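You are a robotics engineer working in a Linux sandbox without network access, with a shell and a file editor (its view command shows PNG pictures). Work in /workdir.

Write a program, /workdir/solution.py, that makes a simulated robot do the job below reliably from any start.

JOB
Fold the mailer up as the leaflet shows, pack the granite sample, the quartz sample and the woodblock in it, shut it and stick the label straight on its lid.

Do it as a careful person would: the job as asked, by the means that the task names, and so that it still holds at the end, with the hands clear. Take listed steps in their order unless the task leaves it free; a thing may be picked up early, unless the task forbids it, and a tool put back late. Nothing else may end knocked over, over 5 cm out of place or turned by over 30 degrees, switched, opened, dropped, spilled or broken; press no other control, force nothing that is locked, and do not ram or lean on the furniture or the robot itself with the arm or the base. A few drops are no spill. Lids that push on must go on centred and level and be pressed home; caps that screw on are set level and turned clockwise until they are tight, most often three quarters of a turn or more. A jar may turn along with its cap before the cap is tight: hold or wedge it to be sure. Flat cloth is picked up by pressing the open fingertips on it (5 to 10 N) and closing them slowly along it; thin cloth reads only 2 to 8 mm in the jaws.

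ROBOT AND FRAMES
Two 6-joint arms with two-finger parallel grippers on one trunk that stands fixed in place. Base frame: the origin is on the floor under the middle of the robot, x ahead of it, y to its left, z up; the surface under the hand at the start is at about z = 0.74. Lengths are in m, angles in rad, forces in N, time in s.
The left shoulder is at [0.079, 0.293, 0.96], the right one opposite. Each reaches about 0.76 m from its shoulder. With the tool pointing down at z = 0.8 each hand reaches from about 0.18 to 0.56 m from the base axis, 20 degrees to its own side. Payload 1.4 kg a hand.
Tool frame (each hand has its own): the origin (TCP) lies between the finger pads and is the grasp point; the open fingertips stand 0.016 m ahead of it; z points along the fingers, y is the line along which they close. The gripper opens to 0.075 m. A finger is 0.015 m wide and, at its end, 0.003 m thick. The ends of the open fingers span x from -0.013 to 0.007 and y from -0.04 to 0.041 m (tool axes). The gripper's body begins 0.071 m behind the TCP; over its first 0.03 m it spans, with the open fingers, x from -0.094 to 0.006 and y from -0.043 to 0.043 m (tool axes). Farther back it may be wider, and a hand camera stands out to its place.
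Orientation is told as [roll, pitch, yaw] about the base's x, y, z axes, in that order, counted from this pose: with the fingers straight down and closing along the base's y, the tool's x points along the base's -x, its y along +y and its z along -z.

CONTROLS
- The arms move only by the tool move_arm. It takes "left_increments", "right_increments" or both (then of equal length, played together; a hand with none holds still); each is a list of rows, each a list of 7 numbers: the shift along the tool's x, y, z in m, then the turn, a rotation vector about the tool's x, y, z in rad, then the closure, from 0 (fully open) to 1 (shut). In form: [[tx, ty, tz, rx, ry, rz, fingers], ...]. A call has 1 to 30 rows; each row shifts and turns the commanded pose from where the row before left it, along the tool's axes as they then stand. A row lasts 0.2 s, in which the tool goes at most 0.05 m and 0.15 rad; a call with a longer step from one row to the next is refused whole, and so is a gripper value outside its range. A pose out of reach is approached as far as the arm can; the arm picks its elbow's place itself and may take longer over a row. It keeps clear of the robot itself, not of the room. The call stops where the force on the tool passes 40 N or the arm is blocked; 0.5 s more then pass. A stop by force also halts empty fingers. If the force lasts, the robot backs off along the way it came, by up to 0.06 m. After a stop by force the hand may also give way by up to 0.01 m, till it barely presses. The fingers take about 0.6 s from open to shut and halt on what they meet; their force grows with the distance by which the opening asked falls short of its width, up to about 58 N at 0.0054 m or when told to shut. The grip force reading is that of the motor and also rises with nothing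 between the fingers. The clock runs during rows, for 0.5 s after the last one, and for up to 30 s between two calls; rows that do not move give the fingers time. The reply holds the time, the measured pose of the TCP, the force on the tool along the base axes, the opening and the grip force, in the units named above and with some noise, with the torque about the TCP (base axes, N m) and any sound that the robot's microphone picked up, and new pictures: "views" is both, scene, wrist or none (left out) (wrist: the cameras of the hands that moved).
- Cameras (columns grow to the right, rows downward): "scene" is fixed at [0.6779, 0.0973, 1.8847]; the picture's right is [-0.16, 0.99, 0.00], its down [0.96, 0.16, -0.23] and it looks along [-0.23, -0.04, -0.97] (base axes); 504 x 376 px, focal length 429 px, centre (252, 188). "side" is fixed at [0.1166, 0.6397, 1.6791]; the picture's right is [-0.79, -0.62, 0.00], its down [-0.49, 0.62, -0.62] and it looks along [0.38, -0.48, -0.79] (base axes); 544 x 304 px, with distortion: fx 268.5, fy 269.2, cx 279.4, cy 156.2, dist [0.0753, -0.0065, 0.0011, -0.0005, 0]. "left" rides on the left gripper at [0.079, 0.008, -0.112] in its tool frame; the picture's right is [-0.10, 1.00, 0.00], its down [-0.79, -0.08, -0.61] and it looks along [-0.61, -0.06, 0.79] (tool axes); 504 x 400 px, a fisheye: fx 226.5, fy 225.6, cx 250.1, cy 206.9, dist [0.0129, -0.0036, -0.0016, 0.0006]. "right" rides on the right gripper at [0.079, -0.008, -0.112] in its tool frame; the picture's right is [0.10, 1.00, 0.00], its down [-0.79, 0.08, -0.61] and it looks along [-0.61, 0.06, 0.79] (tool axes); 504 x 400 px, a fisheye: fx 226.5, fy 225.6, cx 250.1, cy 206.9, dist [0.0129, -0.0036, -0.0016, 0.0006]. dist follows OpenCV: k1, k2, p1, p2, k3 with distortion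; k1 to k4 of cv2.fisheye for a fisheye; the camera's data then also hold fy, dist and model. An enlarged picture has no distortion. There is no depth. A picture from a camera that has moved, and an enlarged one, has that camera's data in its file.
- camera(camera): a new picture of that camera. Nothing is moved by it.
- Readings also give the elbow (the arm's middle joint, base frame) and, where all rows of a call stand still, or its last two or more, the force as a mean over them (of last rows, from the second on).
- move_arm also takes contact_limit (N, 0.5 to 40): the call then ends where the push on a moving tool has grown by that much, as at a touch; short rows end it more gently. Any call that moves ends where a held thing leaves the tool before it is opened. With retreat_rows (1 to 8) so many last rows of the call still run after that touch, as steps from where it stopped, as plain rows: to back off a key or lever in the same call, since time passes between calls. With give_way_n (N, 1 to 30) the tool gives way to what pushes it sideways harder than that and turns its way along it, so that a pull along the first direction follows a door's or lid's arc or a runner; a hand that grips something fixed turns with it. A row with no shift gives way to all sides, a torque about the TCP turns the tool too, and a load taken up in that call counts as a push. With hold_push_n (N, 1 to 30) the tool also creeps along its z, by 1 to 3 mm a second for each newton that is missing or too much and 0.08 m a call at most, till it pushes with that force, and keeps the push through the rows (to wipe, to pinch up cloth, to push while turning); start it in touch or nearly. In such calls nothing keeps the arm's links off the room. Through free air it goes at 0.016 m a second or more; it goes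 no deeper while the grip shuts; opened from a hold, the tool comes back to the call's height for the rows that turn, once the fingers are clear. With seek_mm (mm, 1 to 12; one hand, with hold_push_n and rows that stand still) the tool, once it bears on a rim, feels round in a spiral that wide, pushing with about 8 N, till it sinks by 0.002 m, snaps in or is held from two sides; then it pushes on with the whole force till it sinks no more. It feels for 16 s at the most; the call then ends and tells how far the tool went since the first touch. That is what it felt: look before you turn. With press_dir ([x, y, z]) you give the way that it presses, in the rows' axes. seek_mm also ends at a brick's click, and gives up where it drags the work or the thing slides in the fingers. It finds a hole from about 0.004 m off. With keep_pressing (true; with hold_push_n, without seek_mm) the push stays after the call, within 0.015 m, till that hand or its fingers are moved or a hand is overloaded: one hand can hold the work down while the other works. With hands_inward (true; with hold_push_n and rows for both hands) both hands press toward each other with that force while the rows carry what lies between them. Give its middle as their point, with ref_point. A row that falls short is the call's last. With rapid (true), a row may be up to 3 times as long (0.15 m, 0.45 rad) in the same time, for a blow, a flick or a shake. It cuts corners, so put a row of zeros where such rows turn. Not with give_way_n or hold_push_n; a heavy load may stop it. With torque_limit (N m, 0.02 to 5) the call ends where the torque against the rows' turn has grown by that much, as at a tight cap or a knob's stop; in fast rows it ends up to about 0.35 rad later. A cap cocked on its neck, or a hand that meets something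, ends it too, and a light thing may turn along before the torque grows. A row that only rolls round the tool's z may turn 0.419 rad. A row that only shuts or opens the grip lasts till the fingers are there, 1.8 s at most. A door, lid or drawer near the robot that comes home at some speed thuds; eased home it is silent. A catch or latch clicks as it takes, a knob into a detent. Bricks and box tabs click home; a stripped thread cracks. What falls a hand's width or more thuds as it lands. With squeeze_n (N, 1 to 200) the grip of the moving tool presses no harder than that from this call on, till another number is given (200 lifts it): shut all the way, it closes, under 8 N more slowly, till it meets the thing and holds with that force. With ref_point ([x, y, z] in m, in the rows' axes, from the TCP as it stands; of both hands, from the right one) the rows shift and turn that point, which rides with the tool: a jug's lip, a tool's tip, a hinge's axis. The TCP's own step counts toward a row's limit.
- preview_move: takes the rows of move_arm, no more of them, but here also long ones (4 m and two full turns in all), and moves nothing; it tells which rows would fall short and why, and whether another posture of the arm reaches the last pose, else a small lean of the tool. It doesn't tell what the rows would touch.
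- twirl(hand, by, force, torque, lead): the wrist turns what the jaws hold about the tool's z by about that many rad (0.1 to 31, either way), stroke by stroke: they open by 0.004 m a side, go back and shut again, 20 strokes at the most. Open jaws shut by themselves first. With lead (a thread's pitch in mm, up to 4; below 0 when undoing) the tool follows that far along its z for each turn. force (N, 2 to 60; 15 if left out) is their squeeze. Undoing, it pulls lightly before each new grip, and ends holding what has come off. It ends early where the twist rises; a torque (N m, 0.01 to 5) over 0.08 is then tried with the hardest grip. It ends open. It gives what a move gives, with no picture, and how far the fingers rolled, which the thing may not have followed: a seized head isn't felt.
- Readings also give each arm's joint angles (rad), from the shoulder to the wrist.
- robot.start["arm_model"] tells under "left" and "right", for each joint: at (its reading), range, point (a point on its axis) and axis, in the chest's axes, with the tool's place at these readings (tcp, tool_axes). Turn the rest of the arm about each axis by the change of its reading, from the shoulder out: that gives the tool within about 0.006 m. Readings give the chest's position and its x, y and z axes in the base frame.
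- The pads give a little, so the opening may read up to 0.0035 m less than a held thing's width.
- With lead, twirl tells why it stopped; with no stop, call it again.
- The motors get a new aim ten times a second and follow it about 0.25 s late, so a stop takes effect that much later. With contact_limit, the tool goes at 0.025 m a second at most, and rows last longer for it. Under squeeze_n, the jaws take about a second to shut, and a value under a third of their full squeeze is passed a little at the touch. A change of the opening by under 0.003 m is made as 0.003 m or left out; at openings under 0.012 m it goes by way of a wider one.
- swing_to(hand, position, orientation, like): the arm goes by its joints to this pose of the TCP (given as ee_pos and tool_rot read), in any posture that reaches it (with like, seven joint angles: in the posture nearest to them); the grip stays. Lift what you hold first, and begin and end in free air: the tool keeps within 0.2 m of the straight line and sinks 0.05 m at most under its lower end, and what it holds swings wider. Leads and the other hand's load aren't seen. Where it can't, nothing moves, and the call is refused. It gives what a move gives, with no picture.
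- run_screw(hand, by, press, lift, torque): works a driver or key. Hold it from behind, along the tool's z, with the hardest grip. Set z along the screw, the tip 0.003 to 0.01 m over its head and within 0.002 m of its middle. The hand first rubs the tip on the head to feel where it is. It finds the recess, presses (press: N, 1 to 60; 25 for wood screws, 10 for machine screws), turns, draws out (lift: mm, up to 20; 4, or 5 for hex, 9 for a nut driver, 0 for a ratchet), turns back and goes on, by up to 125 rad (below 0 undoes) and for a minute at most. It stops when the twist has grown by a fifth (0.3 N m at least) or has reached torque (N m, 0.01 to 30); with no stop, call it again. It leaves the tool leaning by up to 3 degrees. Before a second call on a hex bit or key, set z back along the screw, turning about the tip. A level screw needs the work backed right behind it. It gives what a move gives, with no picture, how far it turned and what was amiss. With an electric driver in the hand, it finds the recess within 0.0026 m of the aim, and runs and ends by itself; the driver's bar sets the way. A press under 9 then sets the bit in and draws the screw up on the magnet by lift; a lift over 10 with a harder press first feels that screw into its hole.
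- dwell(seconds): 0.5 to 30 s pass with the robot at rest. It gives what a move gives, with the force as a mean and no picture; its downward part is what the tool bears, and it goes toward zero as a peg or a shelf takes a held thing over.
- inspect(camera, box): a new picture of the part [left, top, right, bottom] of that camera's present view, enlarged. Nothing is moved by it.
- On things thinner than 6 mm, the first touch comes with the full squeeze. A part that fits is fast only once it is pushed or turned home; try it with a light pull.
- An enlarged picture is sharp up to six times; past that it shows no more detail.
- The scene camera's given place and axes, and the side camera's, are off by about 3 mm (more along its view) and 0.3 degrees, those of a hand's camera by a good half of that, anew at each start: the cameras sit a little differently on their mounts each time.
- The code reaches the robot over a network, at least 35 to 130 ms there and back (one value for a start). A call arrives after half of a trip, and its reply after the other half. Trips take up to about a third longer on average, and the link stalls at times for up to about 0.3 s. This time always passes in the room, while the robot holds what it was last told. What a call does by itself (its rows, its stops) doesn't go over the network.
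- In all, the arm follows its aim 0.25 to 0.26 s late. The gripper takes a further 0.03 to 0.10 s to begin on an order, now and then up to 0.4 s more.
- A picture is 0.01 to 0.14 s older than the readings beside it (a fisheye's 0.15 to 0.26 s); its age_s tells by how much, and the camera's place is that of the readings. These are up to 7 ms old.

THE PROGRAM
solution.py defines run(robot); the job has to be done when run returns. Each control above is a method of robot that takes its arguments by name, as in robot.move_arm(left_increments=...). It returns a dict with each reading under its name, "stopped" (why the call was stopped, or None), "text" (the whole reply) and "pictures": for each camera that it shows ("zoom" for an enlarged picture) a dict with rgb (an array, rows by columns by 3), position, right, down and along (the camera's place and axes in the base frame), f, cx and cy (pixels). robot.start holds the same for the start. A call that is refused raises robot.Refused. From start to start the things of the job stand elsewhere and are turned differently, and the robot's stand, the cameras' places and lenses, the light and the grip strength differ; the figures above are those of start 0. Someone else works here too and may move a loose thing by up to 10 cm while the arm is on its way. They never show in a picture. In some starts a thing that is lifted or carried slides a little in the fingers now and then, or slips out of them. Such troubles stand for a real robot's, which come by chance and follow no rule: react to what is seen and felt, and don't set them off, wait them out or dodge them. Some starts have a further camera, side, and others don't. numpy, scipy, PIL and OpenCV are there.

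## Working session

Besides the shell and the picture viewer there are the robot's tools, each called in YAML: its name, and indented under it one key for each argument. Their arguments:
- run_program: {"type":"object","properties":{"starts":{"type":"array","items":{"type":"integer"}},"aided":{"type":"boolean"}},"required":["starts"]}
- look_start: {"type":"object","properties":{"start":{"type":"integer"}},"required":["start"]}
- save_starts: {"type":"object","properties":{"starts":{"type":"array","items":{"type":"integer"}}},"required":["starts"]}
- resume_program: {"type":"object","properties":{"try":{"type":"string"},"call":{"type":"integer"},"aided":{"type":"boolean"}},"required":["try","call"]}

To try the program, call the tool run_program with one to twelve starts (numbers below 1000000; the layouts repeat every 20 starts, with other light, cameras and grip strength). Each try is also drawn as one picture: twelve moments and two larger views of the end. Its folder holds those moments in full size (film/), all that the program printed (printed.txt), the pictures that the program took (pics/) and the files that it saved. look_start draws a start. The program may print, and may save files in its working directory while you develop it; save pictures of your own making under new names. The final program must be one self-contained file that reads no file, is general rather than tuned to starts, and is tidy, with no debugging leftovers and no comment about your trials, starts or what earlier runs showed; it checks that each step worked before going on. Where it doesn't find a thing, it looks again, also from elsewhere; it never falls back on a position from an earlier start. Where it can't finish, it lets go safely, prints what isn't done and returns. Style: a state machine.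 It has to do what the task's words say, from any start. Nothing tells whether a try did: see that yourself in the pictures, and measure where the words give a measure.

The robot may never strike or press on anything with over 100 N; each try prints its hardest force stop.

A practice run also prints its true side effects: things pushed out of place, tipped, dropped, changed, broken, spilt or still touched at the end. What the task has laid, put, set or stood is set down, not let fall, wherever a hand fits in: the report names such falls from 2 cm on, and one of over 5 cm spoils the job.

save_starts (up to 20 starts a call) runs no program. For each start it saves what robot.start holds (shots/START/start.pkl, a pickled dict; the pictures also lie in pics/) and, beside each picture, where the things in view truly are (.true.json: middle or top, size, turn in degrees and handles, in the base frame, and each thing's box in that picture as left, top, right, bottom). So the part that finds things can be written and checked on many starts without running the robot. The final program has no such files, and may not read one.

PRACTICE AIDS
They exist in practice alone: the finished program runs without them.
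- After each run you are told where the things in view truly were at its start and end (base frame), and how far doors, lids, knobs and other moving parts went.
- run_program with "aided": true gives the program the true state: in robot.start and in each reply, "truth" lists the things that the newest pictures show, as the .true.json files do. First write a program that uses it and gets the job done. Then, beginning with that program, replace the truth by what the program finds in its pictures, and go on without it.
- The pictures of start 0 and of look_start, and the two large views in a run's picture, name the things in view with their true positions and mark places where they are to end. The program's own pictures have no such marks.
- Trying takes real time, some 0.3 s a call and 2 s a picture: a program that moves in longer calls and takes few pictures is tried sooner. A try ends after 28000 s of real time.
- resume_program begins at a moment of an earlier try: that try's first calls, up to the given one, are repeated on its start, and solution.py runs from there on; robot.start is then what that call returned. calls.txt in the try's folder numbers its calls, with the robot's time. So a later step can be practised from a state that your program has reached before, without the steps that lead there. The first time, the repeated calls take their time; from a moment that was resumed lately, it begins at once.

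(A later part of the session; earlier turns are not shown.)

```bash
cd /workdir && wc -l src/*.py dev.py && cat tools/build.py tools/ed.py && cat src/l_run.py
```

```text
   111 src/a_kin.py
    55 src/b_cam.py
   132 src/c_model.py
   155 src/d_track.py
   150 src/d_u_things.py
   356 src/e_rig.py
   172 src/g_work.py
   327 src/g_x_arrange.py
   500 src/h_fold.py
    85 src/i_pack.py
   236 src/j_lid.py
   127 src/k_label.py
    57 src/l_run.py
   150 dev.py
  2613 total
"""build.py [stop=STATE] [cheat=0] [state pkl files...] -> solution.py (dev build)"""
import sys,glob,base64,os
opt=dict(a.split('=',1) for a in sys.argv[1:] if '=' in a)
src=''.join(open(f).read() for f in sorted(glob.glob('/workdir/src/[a-y]_*.py')))
saved=[base64.b64encode(open(a,'rb').read()).decode() for a in sys.argv[1:] if '=' not in a]
src+='\n\nSTART=%r\nSTOP=%r\nCHEAT=%s\nRETRY=%s\nSAVED=%r\n'%(opt.get('start'),opt.get('stop','-'),opt.get('cheat','0'),opt.get('retry','1'),saved)+open('/workdir/dev.py').read()
if os.path.exists('/workdir/over.py'): src+='\n'+open('/workdir/over.py').read()
open('/workdir/solution.py','w').write(src)
def sub(f,a,b):
    f='/workdir/src/'+f if '/' not in f else f
    s=open(f).read(); assert s.count(a)==1,(f,a,s.count(a)); open(f,'w').write(s.replace(a,b))
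def between(f,a,b,new):
    f='/workdir/src/'+f if '/' not in f else f
    s=open(f).read(); assert s.count(a)==1,(f,a,s.count(a)); i=s.index(a); j=s.index(b,i+1) if b else len(s); open(f,'w').write(s[:i]+new+s[j:])


ATTEMPTS = 4
MOST_STEPS = 80
FALL_BACK = {"calibrate": "survey", "clear": "plan", "to_middle": "plan", "front_wall": "start_front",
             "first_side": "back_wall", "lay_label": "take_label"}


class Job(Labelling):
    """The state machine. Each state is a method that returns the next one's name, or raises Trouble."""

    def run(self, state="survey"):
        failures = Counter()
        for _ in range(MOST_STEPS):
            self.attempt = failures.pop(state, 0)
            try:
                state = self.step(state)
            except Trouble as trouble:
                print(f"{state}: {trouble}")
                failures[state] = self.attempt + 1
                if failures[state] == ATTEMPTS:
                    break
                self.recover()
                state = FALL_BACK.get(state, state)
            if state is None:
                return
        self.recover()
        print(f"Not done: the job stops at the step {state}.")

    def step(self, state):
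        following = getattr(self, state)()
        self.in_work = self.doubtful = ()
        return following

    def recover(self):
        """Lets go, takes the hands away and looks at what has become of the mailer."""
        for _ in range(ATTEMPTS):
            try:
                self.rig.move({hand: [dict(push=NO_PUSH, rows=3), dict(gap=min(arm.width + 0.012, OPEN), rows=2),
                                      dict(gap=OPEN if arm.width > 0.0008 else 0.012, rows=4)]
                               for hand, arm in self.arms.items()}, squeeze_n=200)
                self.rig.move({hand: [dict(at=np.r_[arm.tip[:2], max(arm.tip[2], TABLE + 0.14)], pace=0.012)]
                               for hand, arm in self.arms.items()})
                self.park(*SIDE)
                self.heed_clicks()
                self.doubtful = self.in_work
                if self.mailer:
                    self.observe()
                if self.station and self.angle("back") < 10 and misplacement(self.mailer, self.station) > 2:
                    self.place(self.station)
                return
            except Trouble as trouble:
                print(f"letting go: {trouble}")


def run(robot):
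    Job(robot).run()
```

```bash
cd /workdir && cat src/j_lid.py && cat /tmp/tk.py
```

```text
COVER = Flap((0, 59, 64.5), (0, 0, 1), 114.4, (0, -1, 0))
COVER_AT_HAND = Flap(COVER.crease + (36, 0, 0), COVER.out, COVER.length, COVER.up)


class Closing(Packing):
    """The states that bend the lid's flaps and shut it."""

    def twist_wing(self):
        """Pushed from behind, a wing takes the lid along; so it is gripped from above and twisted forward first."""
        flap = Flap(COVER.at(self.angle("lid"), 70) + (92, 0, 0), (1, 0, 0), 54.5, (0, -1, 0))

        def grip(angle, out=0.0):
            pose = 90 - angle, 40, 0
            return dict(at=flap.at(angle, 31) + out * hand_up(pose), tool=pose)

        start = self.angle("wing")
        self.work([dict(at=(200, 0, 180), tool=(60, 35, 0), gap=50, pad=0), grip(start, 55), dict(grip(start), pace=15),
                   dict(gap=0, rows=4)], rest=2, squeeze_n=200)
        self.note("gripped")
        self.require_grip(self.hand, "the wing")
        self.work([grip(a) for a in sweep(start, 105, 6)], rest=2)
        self.note("twisted", (self.hand, "side"))
        self.work([grip(a) for a in sweep(105, 57, 7)] + [dict(gap=30, rows=3), grip(57, 55)], rest=1)
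        self.note("wing let go")
        self.mailer = self.mailer.folded({self.hand + " wing": 53})

    def push_wing(self):
        """The shut fingertips come from the side and swing the wing on until it nearly meets the lid."""
        flap = Flap(COVER.at(self.angle("lid"), 55) + (92, 0, 0), (1, 0, 0), 54.5, (0, -1, 0))

        def finger(a, force=1.7):
            at = flap.at(a, 42, np.interp(a, (0, 70), (8, 3))) - (0, 4 * cos_sin(a)[0] * bool(force), 0)
            return dict(at=at, push=flap.push(a, 0, force),
                        tool=blend(a, (0, 60, 110, 165), [(0, 4, 60), (0, 12, 58), (0, 40, 45), (0, 58, 20)]))

        start, last = self.angle("wing") - 30, {"left": 160, "right": 157}[self.hand]
        first = finger(start, 0)
        self.work([dict(first, at=first["at"] + (60, -20, 25), gap=0, pad=0), dict(at=first["at"] + (40, 0, 0)), first])
        self.work([finger(a) for a in sweep(start + 20, last, 9)], rest=2)
        self.note("wing")
        if np.linalg.norm(self.place_of(self.hand) - self.aim_of(self.hand)) > 14:
            raise Trouble(f"the {self.hand} wing does not bend over")
        self.rig.wait(8)
        self.work([finger(a, 0) for a in sweep(last, 75, 22)] + [dict(at=(150, -10, 135))], rest=2)
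        self.note("wing bent", (self.hand, "side"))
        self.mailer = self.mailer.folded({self.hand + " wing": 93})

    def wings(self):
        """Bends one wing."""
        self.hand = "left" if self.mailer.angles["left wing"] < 80 else "right"
        self.in_work = "lid", self.hand + " wing"
        self.steady()
        if self.angle("wing") < 38:
            self.twist_wing()
        self.push_wing()
        if self.hand == "right":
            return "tuck"
        self.work(helper=self.let_go_of_front())
        return "wings"

    @staticmethod
    def tuck_flap(lid, u=0.0):
        """The tuck flap for a lid shut by so many degrees; its angle counts from upright."""
        return Flap(COVER.at(lid, COVER.length) + (u, 0, 0), (0, 0, 1), 57.6, (0, -1, 0))

    def tuck(self):
        """The tuck flap is taken by its corner and cranked over."""
        self.hand, self.in_work = "right", ("lid", "tuck")
        if self.angle("tuck") > 35:
            return "shut"
        self.steady()
        leaning, start = self.angle("lid"), max(self.angle("tuck"), 0)

        def grip(angle, out=0.0, force=0.0):
            lid = np.interp(angle, (start, 40, 105), (leaning, 0, -27))
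            pose = rot(EY, -math.radians(lid + angle)) @ tool(90, 48)
            at = self.tuck_flap(lid, 46).at(lid + angle, 32) - out * rot(EZ, math.pi / 2) @ pose[:, 2]
            return dict(at=at, tool=pose, push=(0, force * (1.2 - lid / 20), 0))

        self.work([dict(at=(170, 20, 200), tool=(60, 45, 0)), dict(grip(start, 60), gap=70, pad=0), dict(grip(start), pace=15),
                   dict(gap=0, rows=4)], rest=2, squeeze_n=200)
        self.note("gripped", (self.hand, "side"))
        self.require_grip(self.hand, "the tuck flap")
        self.work([grip(a, force=1) for a in sweep(start, 105, 6)], rest=1)
        self.note("cranked", (self.hand, "side"))
        if np.linalg.norm(self.place_of(self.hand) - self.aim_of(self.hand)) > 28:
            raise Trouble("the tuck flap does not bend over")
        self.rig.wait(10)
        self.work([grip(a) for a in sweep(105, 60, 8)] + [dict(gap=30, rows=3), grip(60, 60)], rest=1)
        self.note("tuck bent", (self.hand, "side"))
        self.mailer = self.mailer.folded({"lid": -5, "tuck": 59})
        return "shut"

    @staticmethod
    def swung(angle):
        """The hand across the lid's edge, turned by so many degrees the way that the lid shuts."""
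        return rot(EY, -math.radians(angle)) @ tool(90, 42)

    def on_tuck(self, lid, tuck, radius, force, swing=-4.0, gap=68):
        """The waypoint with one fingertip on the tuck flap and the other finger behind the lid."""
        flap = self.tuck_flap(lid, 36)
        return dict(at=flap.at(lid + tuck, radius, 1.5) + (0, 0, 3), tool=self.swung(swing), gap=gap, pad=1,
                    push=flap.push(lid + tuck, 0, force), rows=3)

    def on_wedge(self, lid, closing):
        """The waypoint with the jaws square on the wedge that the lid and its bent tuck flap make."""
        return dict(at=self.tuck_flap(lid, 36).at(lid + 148, 34), tool=self.swung(max(lid - 30, -19)), gap=38, pad=0,
                    push=COVER.push(lid, 3, closing), rows=3)

    def lid_in_jaws(self):
        """How far the lid has come, by where the jaws that hold it are."""
        _, v, z = self.place_of(self.hand) - COVER.crease
        return math.degrees(math.atan2(-v, z)) - 12

    def give_up_lid(self, why):
        """Lets the lid come back and takes the hand out of its way."""
        self.work([dict(push=(0, 0, 0), gap=72, rows=3),
                   dict(at=(36, min(self.aim_of(self.hand)[1] + 20, 10), 240), tool=self.swung(0), pace=15)], squeeze_n=200)
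        raise Trouble(why)

    def bend_tuck_in(self, lid, tuck):
        """The fingertip lands on the tuck flap and pushes it down, the harder the more it trails; the lid gives way a little."""
        for radius in (45, 39):
            first, force = self.on_tuck(lid, tuck, radius, 0), 128 / radius
            above = dict(first, at=first["at"] + (0, 0, 22))
            self.work([above], rest=2)
            miss = (self.place_of(self.hand) - self.aim_of(self.hand)) * (0, 1, 0)
            self.note("over", (self.hand, "side"))
            way = [first, dict(first, push=(0, 0, -2)), self.on_tuck(lid + 6, tuck + 13, radius, 0.85 * force)]
            way += [self.on_tuck(lid + shut, bent, radius, force, gap=gap)
                    for shut, bent, gap in ((5, max(90, tuck + 25), 66), (4, 102, 64), (3, 114, 62))]
            self.work([dict(point, at=point["at"] - miss) for point in way], rest=2)
            self.note("pushed", (self.hand, "side"))
            u, v, z = self.place_of(self.hand)
            lag = z - self.aim_of(self.hand)[2]
            if lag > -8:
                force += 0.4 + 0.25 * np.clip(lag, 0, 8)
                return self.work([self.on_tuck(lid + 4, 119, radius + 1, force, max(lid - 26, -19), 62)], rest=1)
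            self.work([dict(at=(u, v, z), push=(0, 0, 0), rows=2), dict(at=(u, above["at"][1] - 24, z), gap=75, pace=12),
                       dict(at=above["at"] - (0, 24, 0), pace=12)])
        self.give_up_lid("the fingertip has slid off the tuck flap")

    def take_wedge(self, lid, tuck):
        """Bends the tuck flap in and grips it together with the lid."""
        self.bend_tuck_in(lid, tuck)
        self.note("swung", (self.hand, "side"))
        self.work([dict(self.on_wedge(lid + 6, 1), rows=6)], rest=2, squeeze_n=8)
        self.note("gripped %.0f" % self.lid_in_jaws(), (self.hand, "side"))

    def draw_lid_down(self, start):
        """The hand turns with the lid and draws it down until the tuck flap is inside, the harder the more it trails."""
        marks, extra, slack = (*np.arange(start + 16, 57, 10), 62, 70, 72), 0.0, 0
        for _ in range(2):
            for lid in marks:
                self.work([self.on_wedge(lid, np.interp(lid - start, (10, 35), (1.8, 2.8)) + extra)], rest=1)
                reached = self.lid_in_jaws()
                slack = slack + 1 if self.arms[self.hand].squeeze < 1.2 else 0
                self.note("drawn %d to %.0f, %.1f, %.1f" % (lid, reached, extra, self.arms[self.hand].squeeze), (self.hand, "side"))
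                if lid > 60 and reached > (60 if lid == marks[-1] else 66):
                    return
                if lid < 57 and (reached > lid + 8.5 or slack == 2):
                    self.give_up_lid("the tuck flap has slipped out of the jaws")
                extra = np.clip(extra + 0.12 * (lid - reached - 2), -1, 2.5)
            self.work([self.on_wedge(a, 0) for a in (58, 46)], rest=2)
            marks, extra = (54, 62, 70, 72), min(extra, 1)
        self.give_up_lid("the tuck flap has come down on the front wall")

    def let_tuck_go(self):
        """The finger behind the lid keeps it down while the other comes out from under it."""
        cover = COVER_AT_HAND
        self.work([dict(gap=self.arms[self.hand].width / MM + 2, push=cover.push(70, 0, 3.6), rows=2),
                   dict(at=cover.at(72, 78, 4.5), tool=self.swung(22), pad=-1, rows=3),
                   dict(at=cover.at(76, 88, 4.5), tool=self.swung(11), gap=50, push=(0, -1, -3.2), rows=3),
                   dict(at=cover.at(81, 93, 4.5), tool=(90, 36, 0), rows=3)], rest=1)
        self.note("opened", (self.hand, "side"))

    def push_lid_down(self, start):
        """A lid that hangs low has its tuck flap inside already; the shut fingertips bring it down from above."""
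        cover, start = COVER_AT_HAND, min(start, 58) - 12
        first = cover.at(start, 90, 4.5)
        way = [dict(at=(*first[:2], 215), tool=(90, 36, 0), gap=0, pad=0), dict(at=first, pace=15)]
        self.work(way + [dict(at=cover.at(a, 90, 4.5), push=cover.push(a, 0, 3), rows=2) for a in sweep(start + 8, 81, 7)], rest=1)
        self.note("pushed down", (self.hand, "side"))

    def press_lid_home(self):
        self.work([dict(at=COVER_AT_HAND.at(90, 95, 3), pace=5, push=(0, 0, -4)), dict(push=(0, 0, -8), rows=2)], rest=2)
        self.note("pressed", (self.hand, "side"))
        if abs(self.place_of(self.hand)[2] - 68) > 7:
            self.give_up_lid("the lid does not go home")
        self.work(self.lift_off("right", 130) + [dict(at=(130, -50, 130), tool=(60, 25, 0))], rest=2, squeeze_n=200)

    def require_shut(self):
        """Wherever a lid that has sprung open might stand, the hand's camera has to see some of the table through it."""
        self.mailer = self.mailer.folded({"lid": 91, "tuck": 88})
        self.observe(self.hand)
        view = self.rig.look(self.hand)
        table, lid = min((gainsaying(view, self.mailer.folded({"lid": lid, "tuck": 56})), lid) for lid in range(20, 70, 5))
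        self.note("shut %d %d" % (table, lid), ("side", "scene"))
        if table < gainsaying(view, self.mailer) + 35:
            self.mailer = self.mailer.folded({"lid": lid, "tuck": 56})
            raise Trouble("the lid has sprung open")

    def draw_back(self):
        """All the work so far has pushed the mailer away, to where the arm is too stretched for the lid. The helper
        draws it back by the front wall."""
        x, y, _ = self.mailer.p
        if x > 0.4 or wrap(self.mailer.yaw - STRAIGHT) > 0.05:
            self.work(helper=[dict(push=(0, 0, 0), rows=2)])
            self.mailer = Mailer.lying(min(x, 0.392), y, STRAIGHT - 0.02, self.mailer.angles)
            self.work(helper=[dict(FRONT_GRIP, push=(0, -1.6 * (x > 0.396), 0), pace=3, rows=6)], rest=3)
            self.note("drawn back")
            self.mailer.p[:2] += (self.arms["left"].tip - self.arms["left"].aim["at"])[:2]
            self.work(helper=[dict(FRONT_GRIP, push=(0, 0, 0), rows=2)])

    def shut(self):
        """One hand keeps the tuck flap bent in while it brings the lid down."""
        self.hand, self.in_work = "right", ("lid", "tuck")
        outlook = [dict(at=(130, -10, 235), tool=(70, 45, 0))]
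        self.work(outlook, rest=2)
        if self.pressing("left"):
            self.draw_back()
            self.work(outlook, self.let_go_of_front(), rest=1)
        lids, tucks = ((15, 30, 48, 64), (60, 100)) if self.attempt else ((15, 30), 60)
        self.observe(self.hand, {"lid": (self.angle("lid"), *lids), "tuck": tucks})
        lid = self.angle("lid")
        if lid > 53:
            self.push_lid_down(lid)
        else:
            self.take_wedge(lid, min(self.angle("tuck"), 80))
            self.draw_lid_down(lid)
            self.let_tuck_go()
        self.press_lid_home()
        self.require_shut()
        return "take_label"
import sys
sys.argv=['x']
exec(open('/workdir/tools/dry.py').read().split("if __name__==")[0])
LIM.update({'m':3,'h':90,'b':10,'c':10}); STRIDE=1
for x,y,a,T in [(0.41,0.055,-88,True),(0.40,0.09,-90,False)]:
    TOUCH=T
    job=setup(14);job.plan();print('--',x,y,a)
    ang=dict.fromkeys(NAMES[1:],89.5);ang.update({'lid':0,'tuck':0,'left wing':94,'right wing':94})
    job.mailer=Mailer.lying(x,y,math.radians(a),ang);job.hand='right'
    try: job.tuck()
    except Trouble as e: print('TROUBLE',e)
```

```bash
cd /workdir && cat src/g_x_arrange.py
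```

```text
STRAIGHT = -math.pi / 2
RIM = RIM_PLACE[::7] * MM


def room_taken(marks, widths):
    """Points (m) all over the room that the hands take low beside the mailer, which is so wide (mm) at these v."""
    return np.array([(u, v) for v in sweep(marks[0], marks[-1], 10)
                     for u in np.linspace(-1, 1, 17) * np.interp(v, marks, widths)]) * MM


ROOM_TO_BEND = room_taken((-140, -50, -40, 75, 80, 160), (215, 205, 283, 307, 212, 219))
ROOM_TO_FOLD = room_taken((-140, -50, -40, 20, 30, 140), (145, 145, 235, 235, 150, 150))
ROOM_TO_PRY = room_taken((-30, 30), (262, 262))


def laid_out(points, mailer):
    return mailer.p[:2] + points @ mailer.R[:2, :2].T


def hub_of(mailer):
    """The pose of the flat blank's middle."""
    return np.r_[mailer.at(0, 47, 0)[:2], mailer.yaw]


def around_hub(hub, angles=None):
    return Mailer.lying(*(hub[:2] - rot(EZ, hub[2])[:2, 1] * 47 * MM), hub[2], angles)


class Arranging(Bench):
    """The states that find everything and bring the blank to where it can be folded. Each returns the next one's name."""

    def survey(self):
        self.mailer = next(filter(None, map(search_blank, self.views())), None)
        if self.mailer is None:
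            raise Trouble("the blank is not to be seen")
        return "calibrate"

    def calibrate(self):
        scene, shots = self.look_over(self.mailer.at(0, 47, 0), 0.33)[1], []
        for hand, s in SIDE.items():
            x, y, _ = self.mailer.at(0, 47, 0) - SHOULDER[hand]
            bearing = np.clip(-s * math.degrees(math.atan2(y, x)), 0, 42)
            for swing, heading, tilt, lean, far, z in (
                    (-10, -40, 10, 0, 0.32, 0.84), (0, -15, 30, -20, 0.46, 0.81), (5, 15, 10, 18, 0.38, 0.80),
                    (-10, 60, 30, 0, 0.41, 0.81), (16, 60, 8, -15, 0.35, 0.80), (0, 10, 20, 0, 0.33, 0.84)):
                out = np.array(cos_sin(-s * (bearing + swing))) * min(far, math.hypot(x, y) + 0.04)
                pose = tool(-s * (bearing + swing + heading), tilt, -s * lean)
                self.rig.go({hand: [dict(at=np.r_[SHOULDER[hand][:2] + out, z], tool=pose, gap=0.0)]}, rest=2)
                shots.append((hand, *self.rig.snap(hand)))
            self.park(hand)
        self.mailer, used = self.rig.calibrate(shots, scene, self.mailer)
        if used < 3:
            raise Trouble("the hand cameras do not find the blank")
        self.edge, before = near_edge(self.rig.place_scene(self.rig.scene)), self.mailer
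        self.observe()
        if misplacement(self.mailer, before) > 1.5:
            raise Trouble("the blank has been moved meanwhile")
        return "plan"

    def look_over(self, around=None, half=0.3):
        """The scene with both arms swung aside, and an enlarged part of it if a place is given."""
        self.park(*SIDE)
        self.rig.go({hand: [dict(at=np.array([0.12, 0.52 * s, 0.93]), tool=tool(72 * s))] for hand, s in SIDE.items()}, rest=1)
        views = [self.rig.overview()] + ([] if around is None else [self.rig.overview(around, half)])
        self.park(*SIDE)
        return views

    def views(self):
        """Pictures of the table, as many as are asked for: the scene with the arms in two places, then the hands' own."""
        yield self.look_over()[0]
        yield self.rig.overview()
        for y, (hand, s) in itertools.product((0.33, 0.05), SIDE.items()):
            self.rig.go({hand: [dict(at=np.array([0.3, y * s, 0.98]), tool=tool(0, 5), gap=0.0)]}, rest=2)
            view = self.rig.look(hand)
            self.park(hand)
            yield view

    def take_stock(self):
        """Finds the feeder, the samples that are still outside, and the free part of the table."""
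        for_label, for_blocks, for_table = itertools.tee(self.views(), 3)
        self.label = next((fit_label(view, label)[0] for view in for_label if (label := search_label(view)) is not None), None)
        if self.label is None:
            raise Trouble("the label is not to be seen")
        self.feeder, self.blocks = feeder_boxes(self.label), []
        while len(self.blocks) < len(self.berths) and (view := next(for_blocks, None)):
            for block in search_blocks(view, strangeness(view, self.mailer, self.feeder), self.edge, len(self.berths)):
                if len(self.others(block)) == len(self.blocks) < len(self.berths):
                    self.blocks.append(block)
        view = next(for_table)
        taken = bulky(table_map(view, strangeness(view, self.mailer, self.feeder), LOW, HIGH, CELL))
        taken[:round((self.edge + 0.05 - LOW[0]) / CELL)] = False
        taken[:round((0.1 - LOW[0]) / CELL)] = True
        self.taken = taken
        self.ground = Ground(taken, [box.corners for box in self.feeder])

    def best_place(self, points, xs, ys, turns=(0,)):
        """The mailer's pose nearest to the handiest one at which these points stay clear of everything fixed."""
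        def cost(x, y, turn):
            room = self.ground.room(laid_out(points, Mailer.lying(x, y, STRAIGHT + turn))).min()
            return 30 * max(0.02 - room, 0) + abs(y - 0.05) + 2 * abs(x - xs[0]) + 0.5 * abs(turn)

        x, y, turn = min(itertools.product(xs, ys, turns), key=lambda pose: cost(*pose))
        return Mailer.lying(x, y, STRAIGHT + turn)

    def route(self, goal):
        """The poses, one for each stroke, by which the blank gets to the goal clear of everything fixed."""
        start, end, options = hub_of(self.mailer), hub_of(goal), []
        for turn in wrap(end[2] - start[2]) + np.array([0, -2, 2]) * math.pi:
            if abs(turn) < 4.2:
                last = np.r_[end[:2], start[2] + turn]
                options += [[start, last]] + [
                    [start, *(np.array([x, y, start[2] + share * turn]) for share in shares), last]
                    for x in np.arange(self.edge + 0.14, 0.51, 0.02) for y in np.arange(-0.1, 0.26, 0.02)
                    for shares in ((0,), (0.5,), (1,), (0, 1))]

        def strokes(legs):
            return np.concatenate([legs[:1]] + [np.linspace(a, b, 1 + math.ceil(max(
                abs(b[2] - a[2]) / 0.56, np.linalg.norm(b[:2] - a[:2]) / 0.13, 0.1)))[1:] for a, b in zip(legs, legs[1:])])

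        def cost(hubs):
            fine = np.linspace(hubs[:-1], hubs[1:], 6)[1:].reshape(-1, 3)
            spots = (fine[:, 0] + 1j * fine[:, 1])[:, None] + np.exp(1j * fine[:, 2:]) * ((RIM - (0, 47 * MM)) @ (1, 1j))
            room = self.ground.room(np.stack([spots.real, spots.imag], -1)).min(1)
            overhang = np.maximum(self.edge - 0.05 - spots.real.min(1), 0)
            return (10 * np.maximum(0.02 - room, 0) + overhang).sum() + 0.1 * len(hubs) + np.abs(np.diff(hubs[:, :2], axis=0)).sum()

        return [around_hub(hub) for hub in min(map(strokes, options), key=cost)[1:]]

    def plan(self):
        """Chooses where the walls and ears are bent, where all the rest is done, and the way there."""
        self.observe()
        self.take_stock()
        if len(self.blocks) < len(self.berths):
            raise Trouble("a sample is not to be seen")
        lanes = np.arange(0, 0.095, 0.01)
        self.last_place = self.best_place(np.r_[RIM, ROOM_TO_FOLD], [0.395], lanes)
        depths = [self.edge + 0.11 if 0.11 < x - self.edge < 0.14 else x for x in (0.395, 0.382, 0.37)]
        self.middle_place = self.best_place(np.r_[RIM, ROOM_TO_BEND], depths, np.arange(0, 0.165, 0.01), (0, -0.07, -0.14))
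        if self.middle_place.p[1] <= lanes[-1] and abs(self.middle_place.yaw - STRAIGHT) < 0.01 and self.middle_place.p[0] > 0.38:
            self.last_place = self.middle_place
        self.strokes = self.route(self.middle_place)
        passed = [self.mailer, *self.strokes, self.last_place]
        outlines = [laid_out(RIM, around_hub(hub_of(a) + t * np.r_[hub_of(b)[:2] - hub_of(a)[:2], wrap(b.yaw - a.yaw)]))
                    for a, b in zip(passed, passed[1:]) for t in np.linspace(0, 1, 7)]
        self.zone = Ground(np.zeros_like(self.taken), outlines + [laid_out(ROOM_TO_PRY, self.middle_place)])
        return "clear"

    def clear(self):
        """Slides one sample out of the blank's and the hands' way."""
        in_way = [b for b in self.blocks if self.zone.room(Box(b, BLOCK).corners).min() < 0.006]
        _, block, goal = max((self.better_place(block, self.zone) for block in in_way), key=merit_of, default=(0, None, None))
        if goal is None:
            return "to_middle"
        self.drag(block, goal)
        self.take_stock()
        return "clear"

    def in_the_way(self, block, tray=None):
        """The table and all that stands on it, but for this block."""
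        boxes = [Box((0.6, 0, 0), (0.9, 2, 0.1), TABLE - 0.115), *self.feeder] + [Box(b, BLOCK) for b in self.others(block)]
        if tray:
            boxes += [Box((*tray.p[:2], tray.yaw), (0.21, 0.124, 0.068)),
                      Box((*tray.at(0, 59, 0)[:2], tray.yaw), (0.296, 0.024, 0.176), TABLE + 0.062)]
        return boxes

    def others(self, block):
        return [b for b in self.blocks if np.linalg.norm(b[:2] - block[:2]) > 0.03]

    @staticmethod
    def hand_for(block):
        return "left" if block[1] > 0.05 else "right"

    def grasp_for(self, block, boxes):
        """The best way to take a block by its long sides: its merit, the heading and the tilt."""
        arm, options = self.arms[self.hand_for(block)], []
        for heading in math.degrees(block[2]) + np.array([0, 180]):
            for tilt in (30, 37):
                aims = [dict(at=np.r_[block[:2], TABLE + z], tool=tool(heading, tilt), pad=0, gap=0.07) for z in (0.007, 0.05, 0.1)]
                options.append((min(0.02, *(arm.leeway(aim, boxes) for aim in aims)) - tilt * 1e-4, heading, tilt))
        return max(options)

    def better_place(self, block, zone=None):
        """Where a block can be slid to so that it is out of the zone and easy to take: merit, the block, the place."""
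        panels = [p + RIM_PLACE[RIM_PANEL == n] @ R[:, :2].T * MM for n, (R, p) in enumerate(self.mailer.frames().values())]
        ground = Ground(self.taken, [box.corners for box in self.feeder] + [Box(b, BLOCK).corners for b in self.others(block)]
                        + [points for points in panels if points[:, 2].min() < TABLE + 0.03])
        rim, boxes = Box(block, BLOCK).corners[::2], self.in_the_way(block, self.last_place)
        rim = np.r_[rim, (rim + rim[[1, 3, 0, 2]]) / 2]
        best = (-np.inf, block, None)
        for bearing, far in itertools.product(range(0, 360, 15), np.arange(0.03, 0.25, 0.03)):
            shift = np.array([*cos_sin(bearing), 0]) * far
            room = ground.room(rim + np.outer(np.linspace(0, 1, 9), shift)[:, None]).min(1)
            free = min(room[-1] - 0.012, (rim + shift)[:, 0].min() - self.edge - 0.012, room.min() - min(room[0] - 0.003, 0.008),
                       zone.room(rim + shift).min() - 0.018 if zone else 1)
            if free >= 0 and 0.2 < np.linalg.norm((block + shift - SHOULDER[self.hand_for(block)])[:2]) < 0.56:
                merit = max(self.grasp_for(block + shift, boxes)[0], -0.03) - 0.04 * far + 0.2 * min(room[-1], 0.04)
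                best = max(best, (merit, block, block + shift), key=merit_of)
        return best

    def hover(self, hand, spot, height, pose, gap):
        arm = self.arms[hand]
        self.rig.go({hand: [dict(at=np.r_[arm.aim["at"][:2], max(arm.aim["at"][2], TABLE + 0.11)], push=NO_PUSH),
                            dict(at=np.r_[spot[:2], TABLE + 0.11], tool=pose, gap=gap, pad=0),
                            dict(at=np.r_[spot[:2], TABLE + height])]}, rest=2)

    def sight_block(self, hand, block):
        """The block as the hand's camera finds it from above."""
        view = self.rig.look(hand)
        seen, clearness = fit_box(view, strangeness(view, self.mailer, self.feeder), block, BLOCK)
        if clearness < 0.5 or np.linalg.norm(seen[:2] - block[:2]) > 0.025:
            raise Trouble("the sample no longer lies where it was")
        return seen

    def drag(self, block, goal):
        """Slides a block with the fingertips pressed on its top."""
        hand, boxes = self.hand_for(block), self.in_the_way(block, self.mailer if self.mailer.angles["back"] > 45 else None)
        spots = [np.r_[p[:2], TABLE + z] for p in np.linspace(block, goal, 4) for z in (0.02, 0.1)]
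        x, y, _ = (block + goal) / 2 - SHOULDER[hand]

        def merit(swing, tilt):
            pose = tool(math.degrees(math.atan2(y, x)) + swing, tilt)
            room = min(self.arms[hand].leeway(dict(at=at, tool=pose, pad=0, gap=0), boxes) for at in spots)
            return min(room, 0.02) - 1e-4 * tilt - 3e-5 * abs(swing)

        swing, tilt = max(itertools.product((0, -30, 30, -60, 60), (8, 18, 27, 35, 42)), key=lambda pose: merit(*pose))
        self.hover(hand, block, 0.05, tool(math.degrees(math.atan2(y, x)) + swing, tilt), 0.0)
        start = self.sight_block(hand, block)
        count = math.ceil(np.linalg.norm(goal[:2] - start[:2]) / 0.01)
        self.slide({hand: np.linspace(*(np.r_[p[:2], TABLE + BLOCK[2] + 0.002] for p in (start, goal)), count + 1)})

    def slide(self, paths, press=5.0):
        """Sets fingertips down at the starts of their paths and draws them along; what they lag is made up for."""
        self.rig.go({hand: [dict(at=path[0] + 0.014 * EZ)] for hand, path in paths.items()}, rest=2)
        ways = {}
        for hand, path in paths.items():
            miss = (self.arms[hand].tip - self.arms[hand].aim["at"]) * (1, 1, 0)
            ways[hand] = [dict(at=path[0] - miss, pace=0.004), dict(push=-press * EZ, rows=2)]
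            for before, at in zip(path, path[1:]):
                step = at - before
                ways[hand].append(dict(at=at, push=0.55 * press * step / (np.linalg.norm(step) + 0.002) - press * EZ))
        for _ in range(3):
            going = self.rig.move(ways, rest=1)
            short = {hand: (path[-1] - self.arms[hand].tip) * (1, 1, 0) for hand, path in paths.items()}
            if not going or max(map(np.linalg.norm, short.values())) < 0.004:
                break
            ways = {hand: [dict(at=self.arms[hand].aim["at"] + 1.3 * short[hand], rows=2)] for hand in paths}
        self.note("slid")
        self.rig.go({hand: [dict(at=np.r_[self.arms[hand].tip[:2], path[-1][2]], push=NO_PUSH, rows=2),
                            dict(at=np.r_[self.arms[hand].tip[:2], TABLE + 0.1])] for hand, path in paths.items()}, rest=1)

    def stroke_grips(self, poses):
        """For each hand, the path of a spot on the mailer through these poses and the tool's axes for pressing on it."""
        spots, stances = [(48, 15)], [(0, 8), (20, 8), (20, 0)]
        if self.mailer.angles["right outer"] < 20:
            spots = [(62, 5), (140, 20), (70, 90), (65, 190), (0, 200)]
            stances = [(15, 0), (45, 0), (75, 0), (0, 15), (20, 15)]
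        if self.mailer.angles["front"] < 5:
            spots += [(70, -90), (0, -85)]
        paths = [np.array([pose.at(s * u, v, CARD + 1) for pose in poses]) for u, v in spots for s in (-1, 1)]
        options = {hand: [] for hand in SIDE}
        raised = [points[points[:, 2] > TABLE + 0.02] for points in (
            pose.carried(np.r_[FACE_PANEL, RIM_PANEL], np.r_[FACE_PLACE, RIM_PLACE])[0] for pose in (poses[0], poses[-1]))]
        for (hand, arm), path, (inward, lean) in itertools.product(self.arms.items(), paths, stances):
            far = np.linalg.norm((path - SHOULDER[hand])[:, :2], axis=1).max()
            pose = tool(-inward * SIDE[hand], np.interp(far, (0.36, 0.6), (5, 38)), -lean * SIDE[hand])
            aims = [dict(at=at, tool=pose, pad=0, gap=0) for at in path[[0, len(path) // 2, -1]]]
            room = min(0.02, path[:, 0].min() - self.edge - 0.01, *(arm.leeway(aim, self.feeder) for aim in aims))
            bulks = [arm.bulk(aim) for aim in aims]
            for points, (centres, radii) in zip(raised, bulks[::2]):
                room = (cdist(points, centres) - radii - 0.01).min(initial=room)
            options[hand].append((room - 3e-5 * (inward + 3 * lean) - 0.01 * far, path, pose, bulks))

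        def merit(left, right):
            apart = min((cdist(a, b) - ra[:, None] - rb).min() for (a, ra), (b, rb) in zip(left[3], right[3]))
            span = np.linalg.norm(left[1][0] - right[1][0])
            return min(left[0], right[0], 0.5 * (apart - 0.03), 0.3 * (span - 0.08)) + 0.2 * (left[0] + right[0])

        best = [sorted(found, key=merit_of)[-14:] for found in options.values()]
        return {hand: grip[1:3] for hand, grip in zip(SIDE, max(itertools.product(*best), key=lambda pair: merit(*pair)))}

    def stroke(self, goal):
        """Slides and turns the mailer to a pose close by, with a fingertip of each hand pressed on it.

        The fingertips creep on the card, so they go somewhat farther than the mailer is to."""
        start = hub_of(self.mailer)
        step = np.r_[1.17 * (hub_of(goal) - start)[:2], 1.3 * wrap(goal.yaw - self.mailer.yaw)]
        count = math.ceil(max(abs(step[2]) / 0.05, np.linalg.norm(step[:2]) / 0.01, 3))
        poses = [around_hub(hub, self.mailer.angles) for hub in np.linspace(start, start + step, count + 1)]
        grips, ways = self.stroke_grips(poses), {}
        for hand, (path, pose) in grips.items():
            at = self.arms[hand].aim["at"]
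            height = max(at[2], TABLE + 0.1)
            ways[hand] = [dict(at=np.r_[at[:2], height]), dict(at=np.r_[path[0][:2], height], gap=0.0, pad=0, tool=pose)]
        self.rig.go(ways, rest=2)
        self.observe("right")
        if misplacement(self.mailer, poses[0]) < 2.5:
            self.slide({hand: path for hand, (path, _) in grips.items()}, 11)
            self.mailer = goal.folded(self.mailer.angles)
            self.observe("right")

    def place(self, goal, leeway=1.0):
        """Strokes the mailer to a pose, to within so many times 8 mm and 3 degrees."""
        for strokes in range(5):
            if misplacement(self.mailer, goal) < leeway * (1 if strokes < 2 else 1.6):
                return
            self.stroke(goal)
        if misplacement(self.mailer, goal) > 2.4 * leeway:
            raise Trouble("the mailer does not slide to its place")

    def to_middle(self):
        for goal in self.strokes[:-1]:
            self.place(goal, 4)
        self.place(self.middle_place)
        self.station = self.middle_place
        return "start_front"

    def straighten(self):
        """The work on the front wall may have shifted the blank; it only turns well while its sides lie flat."""
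        self.place(self.station, 1.3)
        return "sides"

    def to_last_place(self):
        self.station = self.last_place
        self.place(self.station, 1.6)
        return "nudge_front"
```

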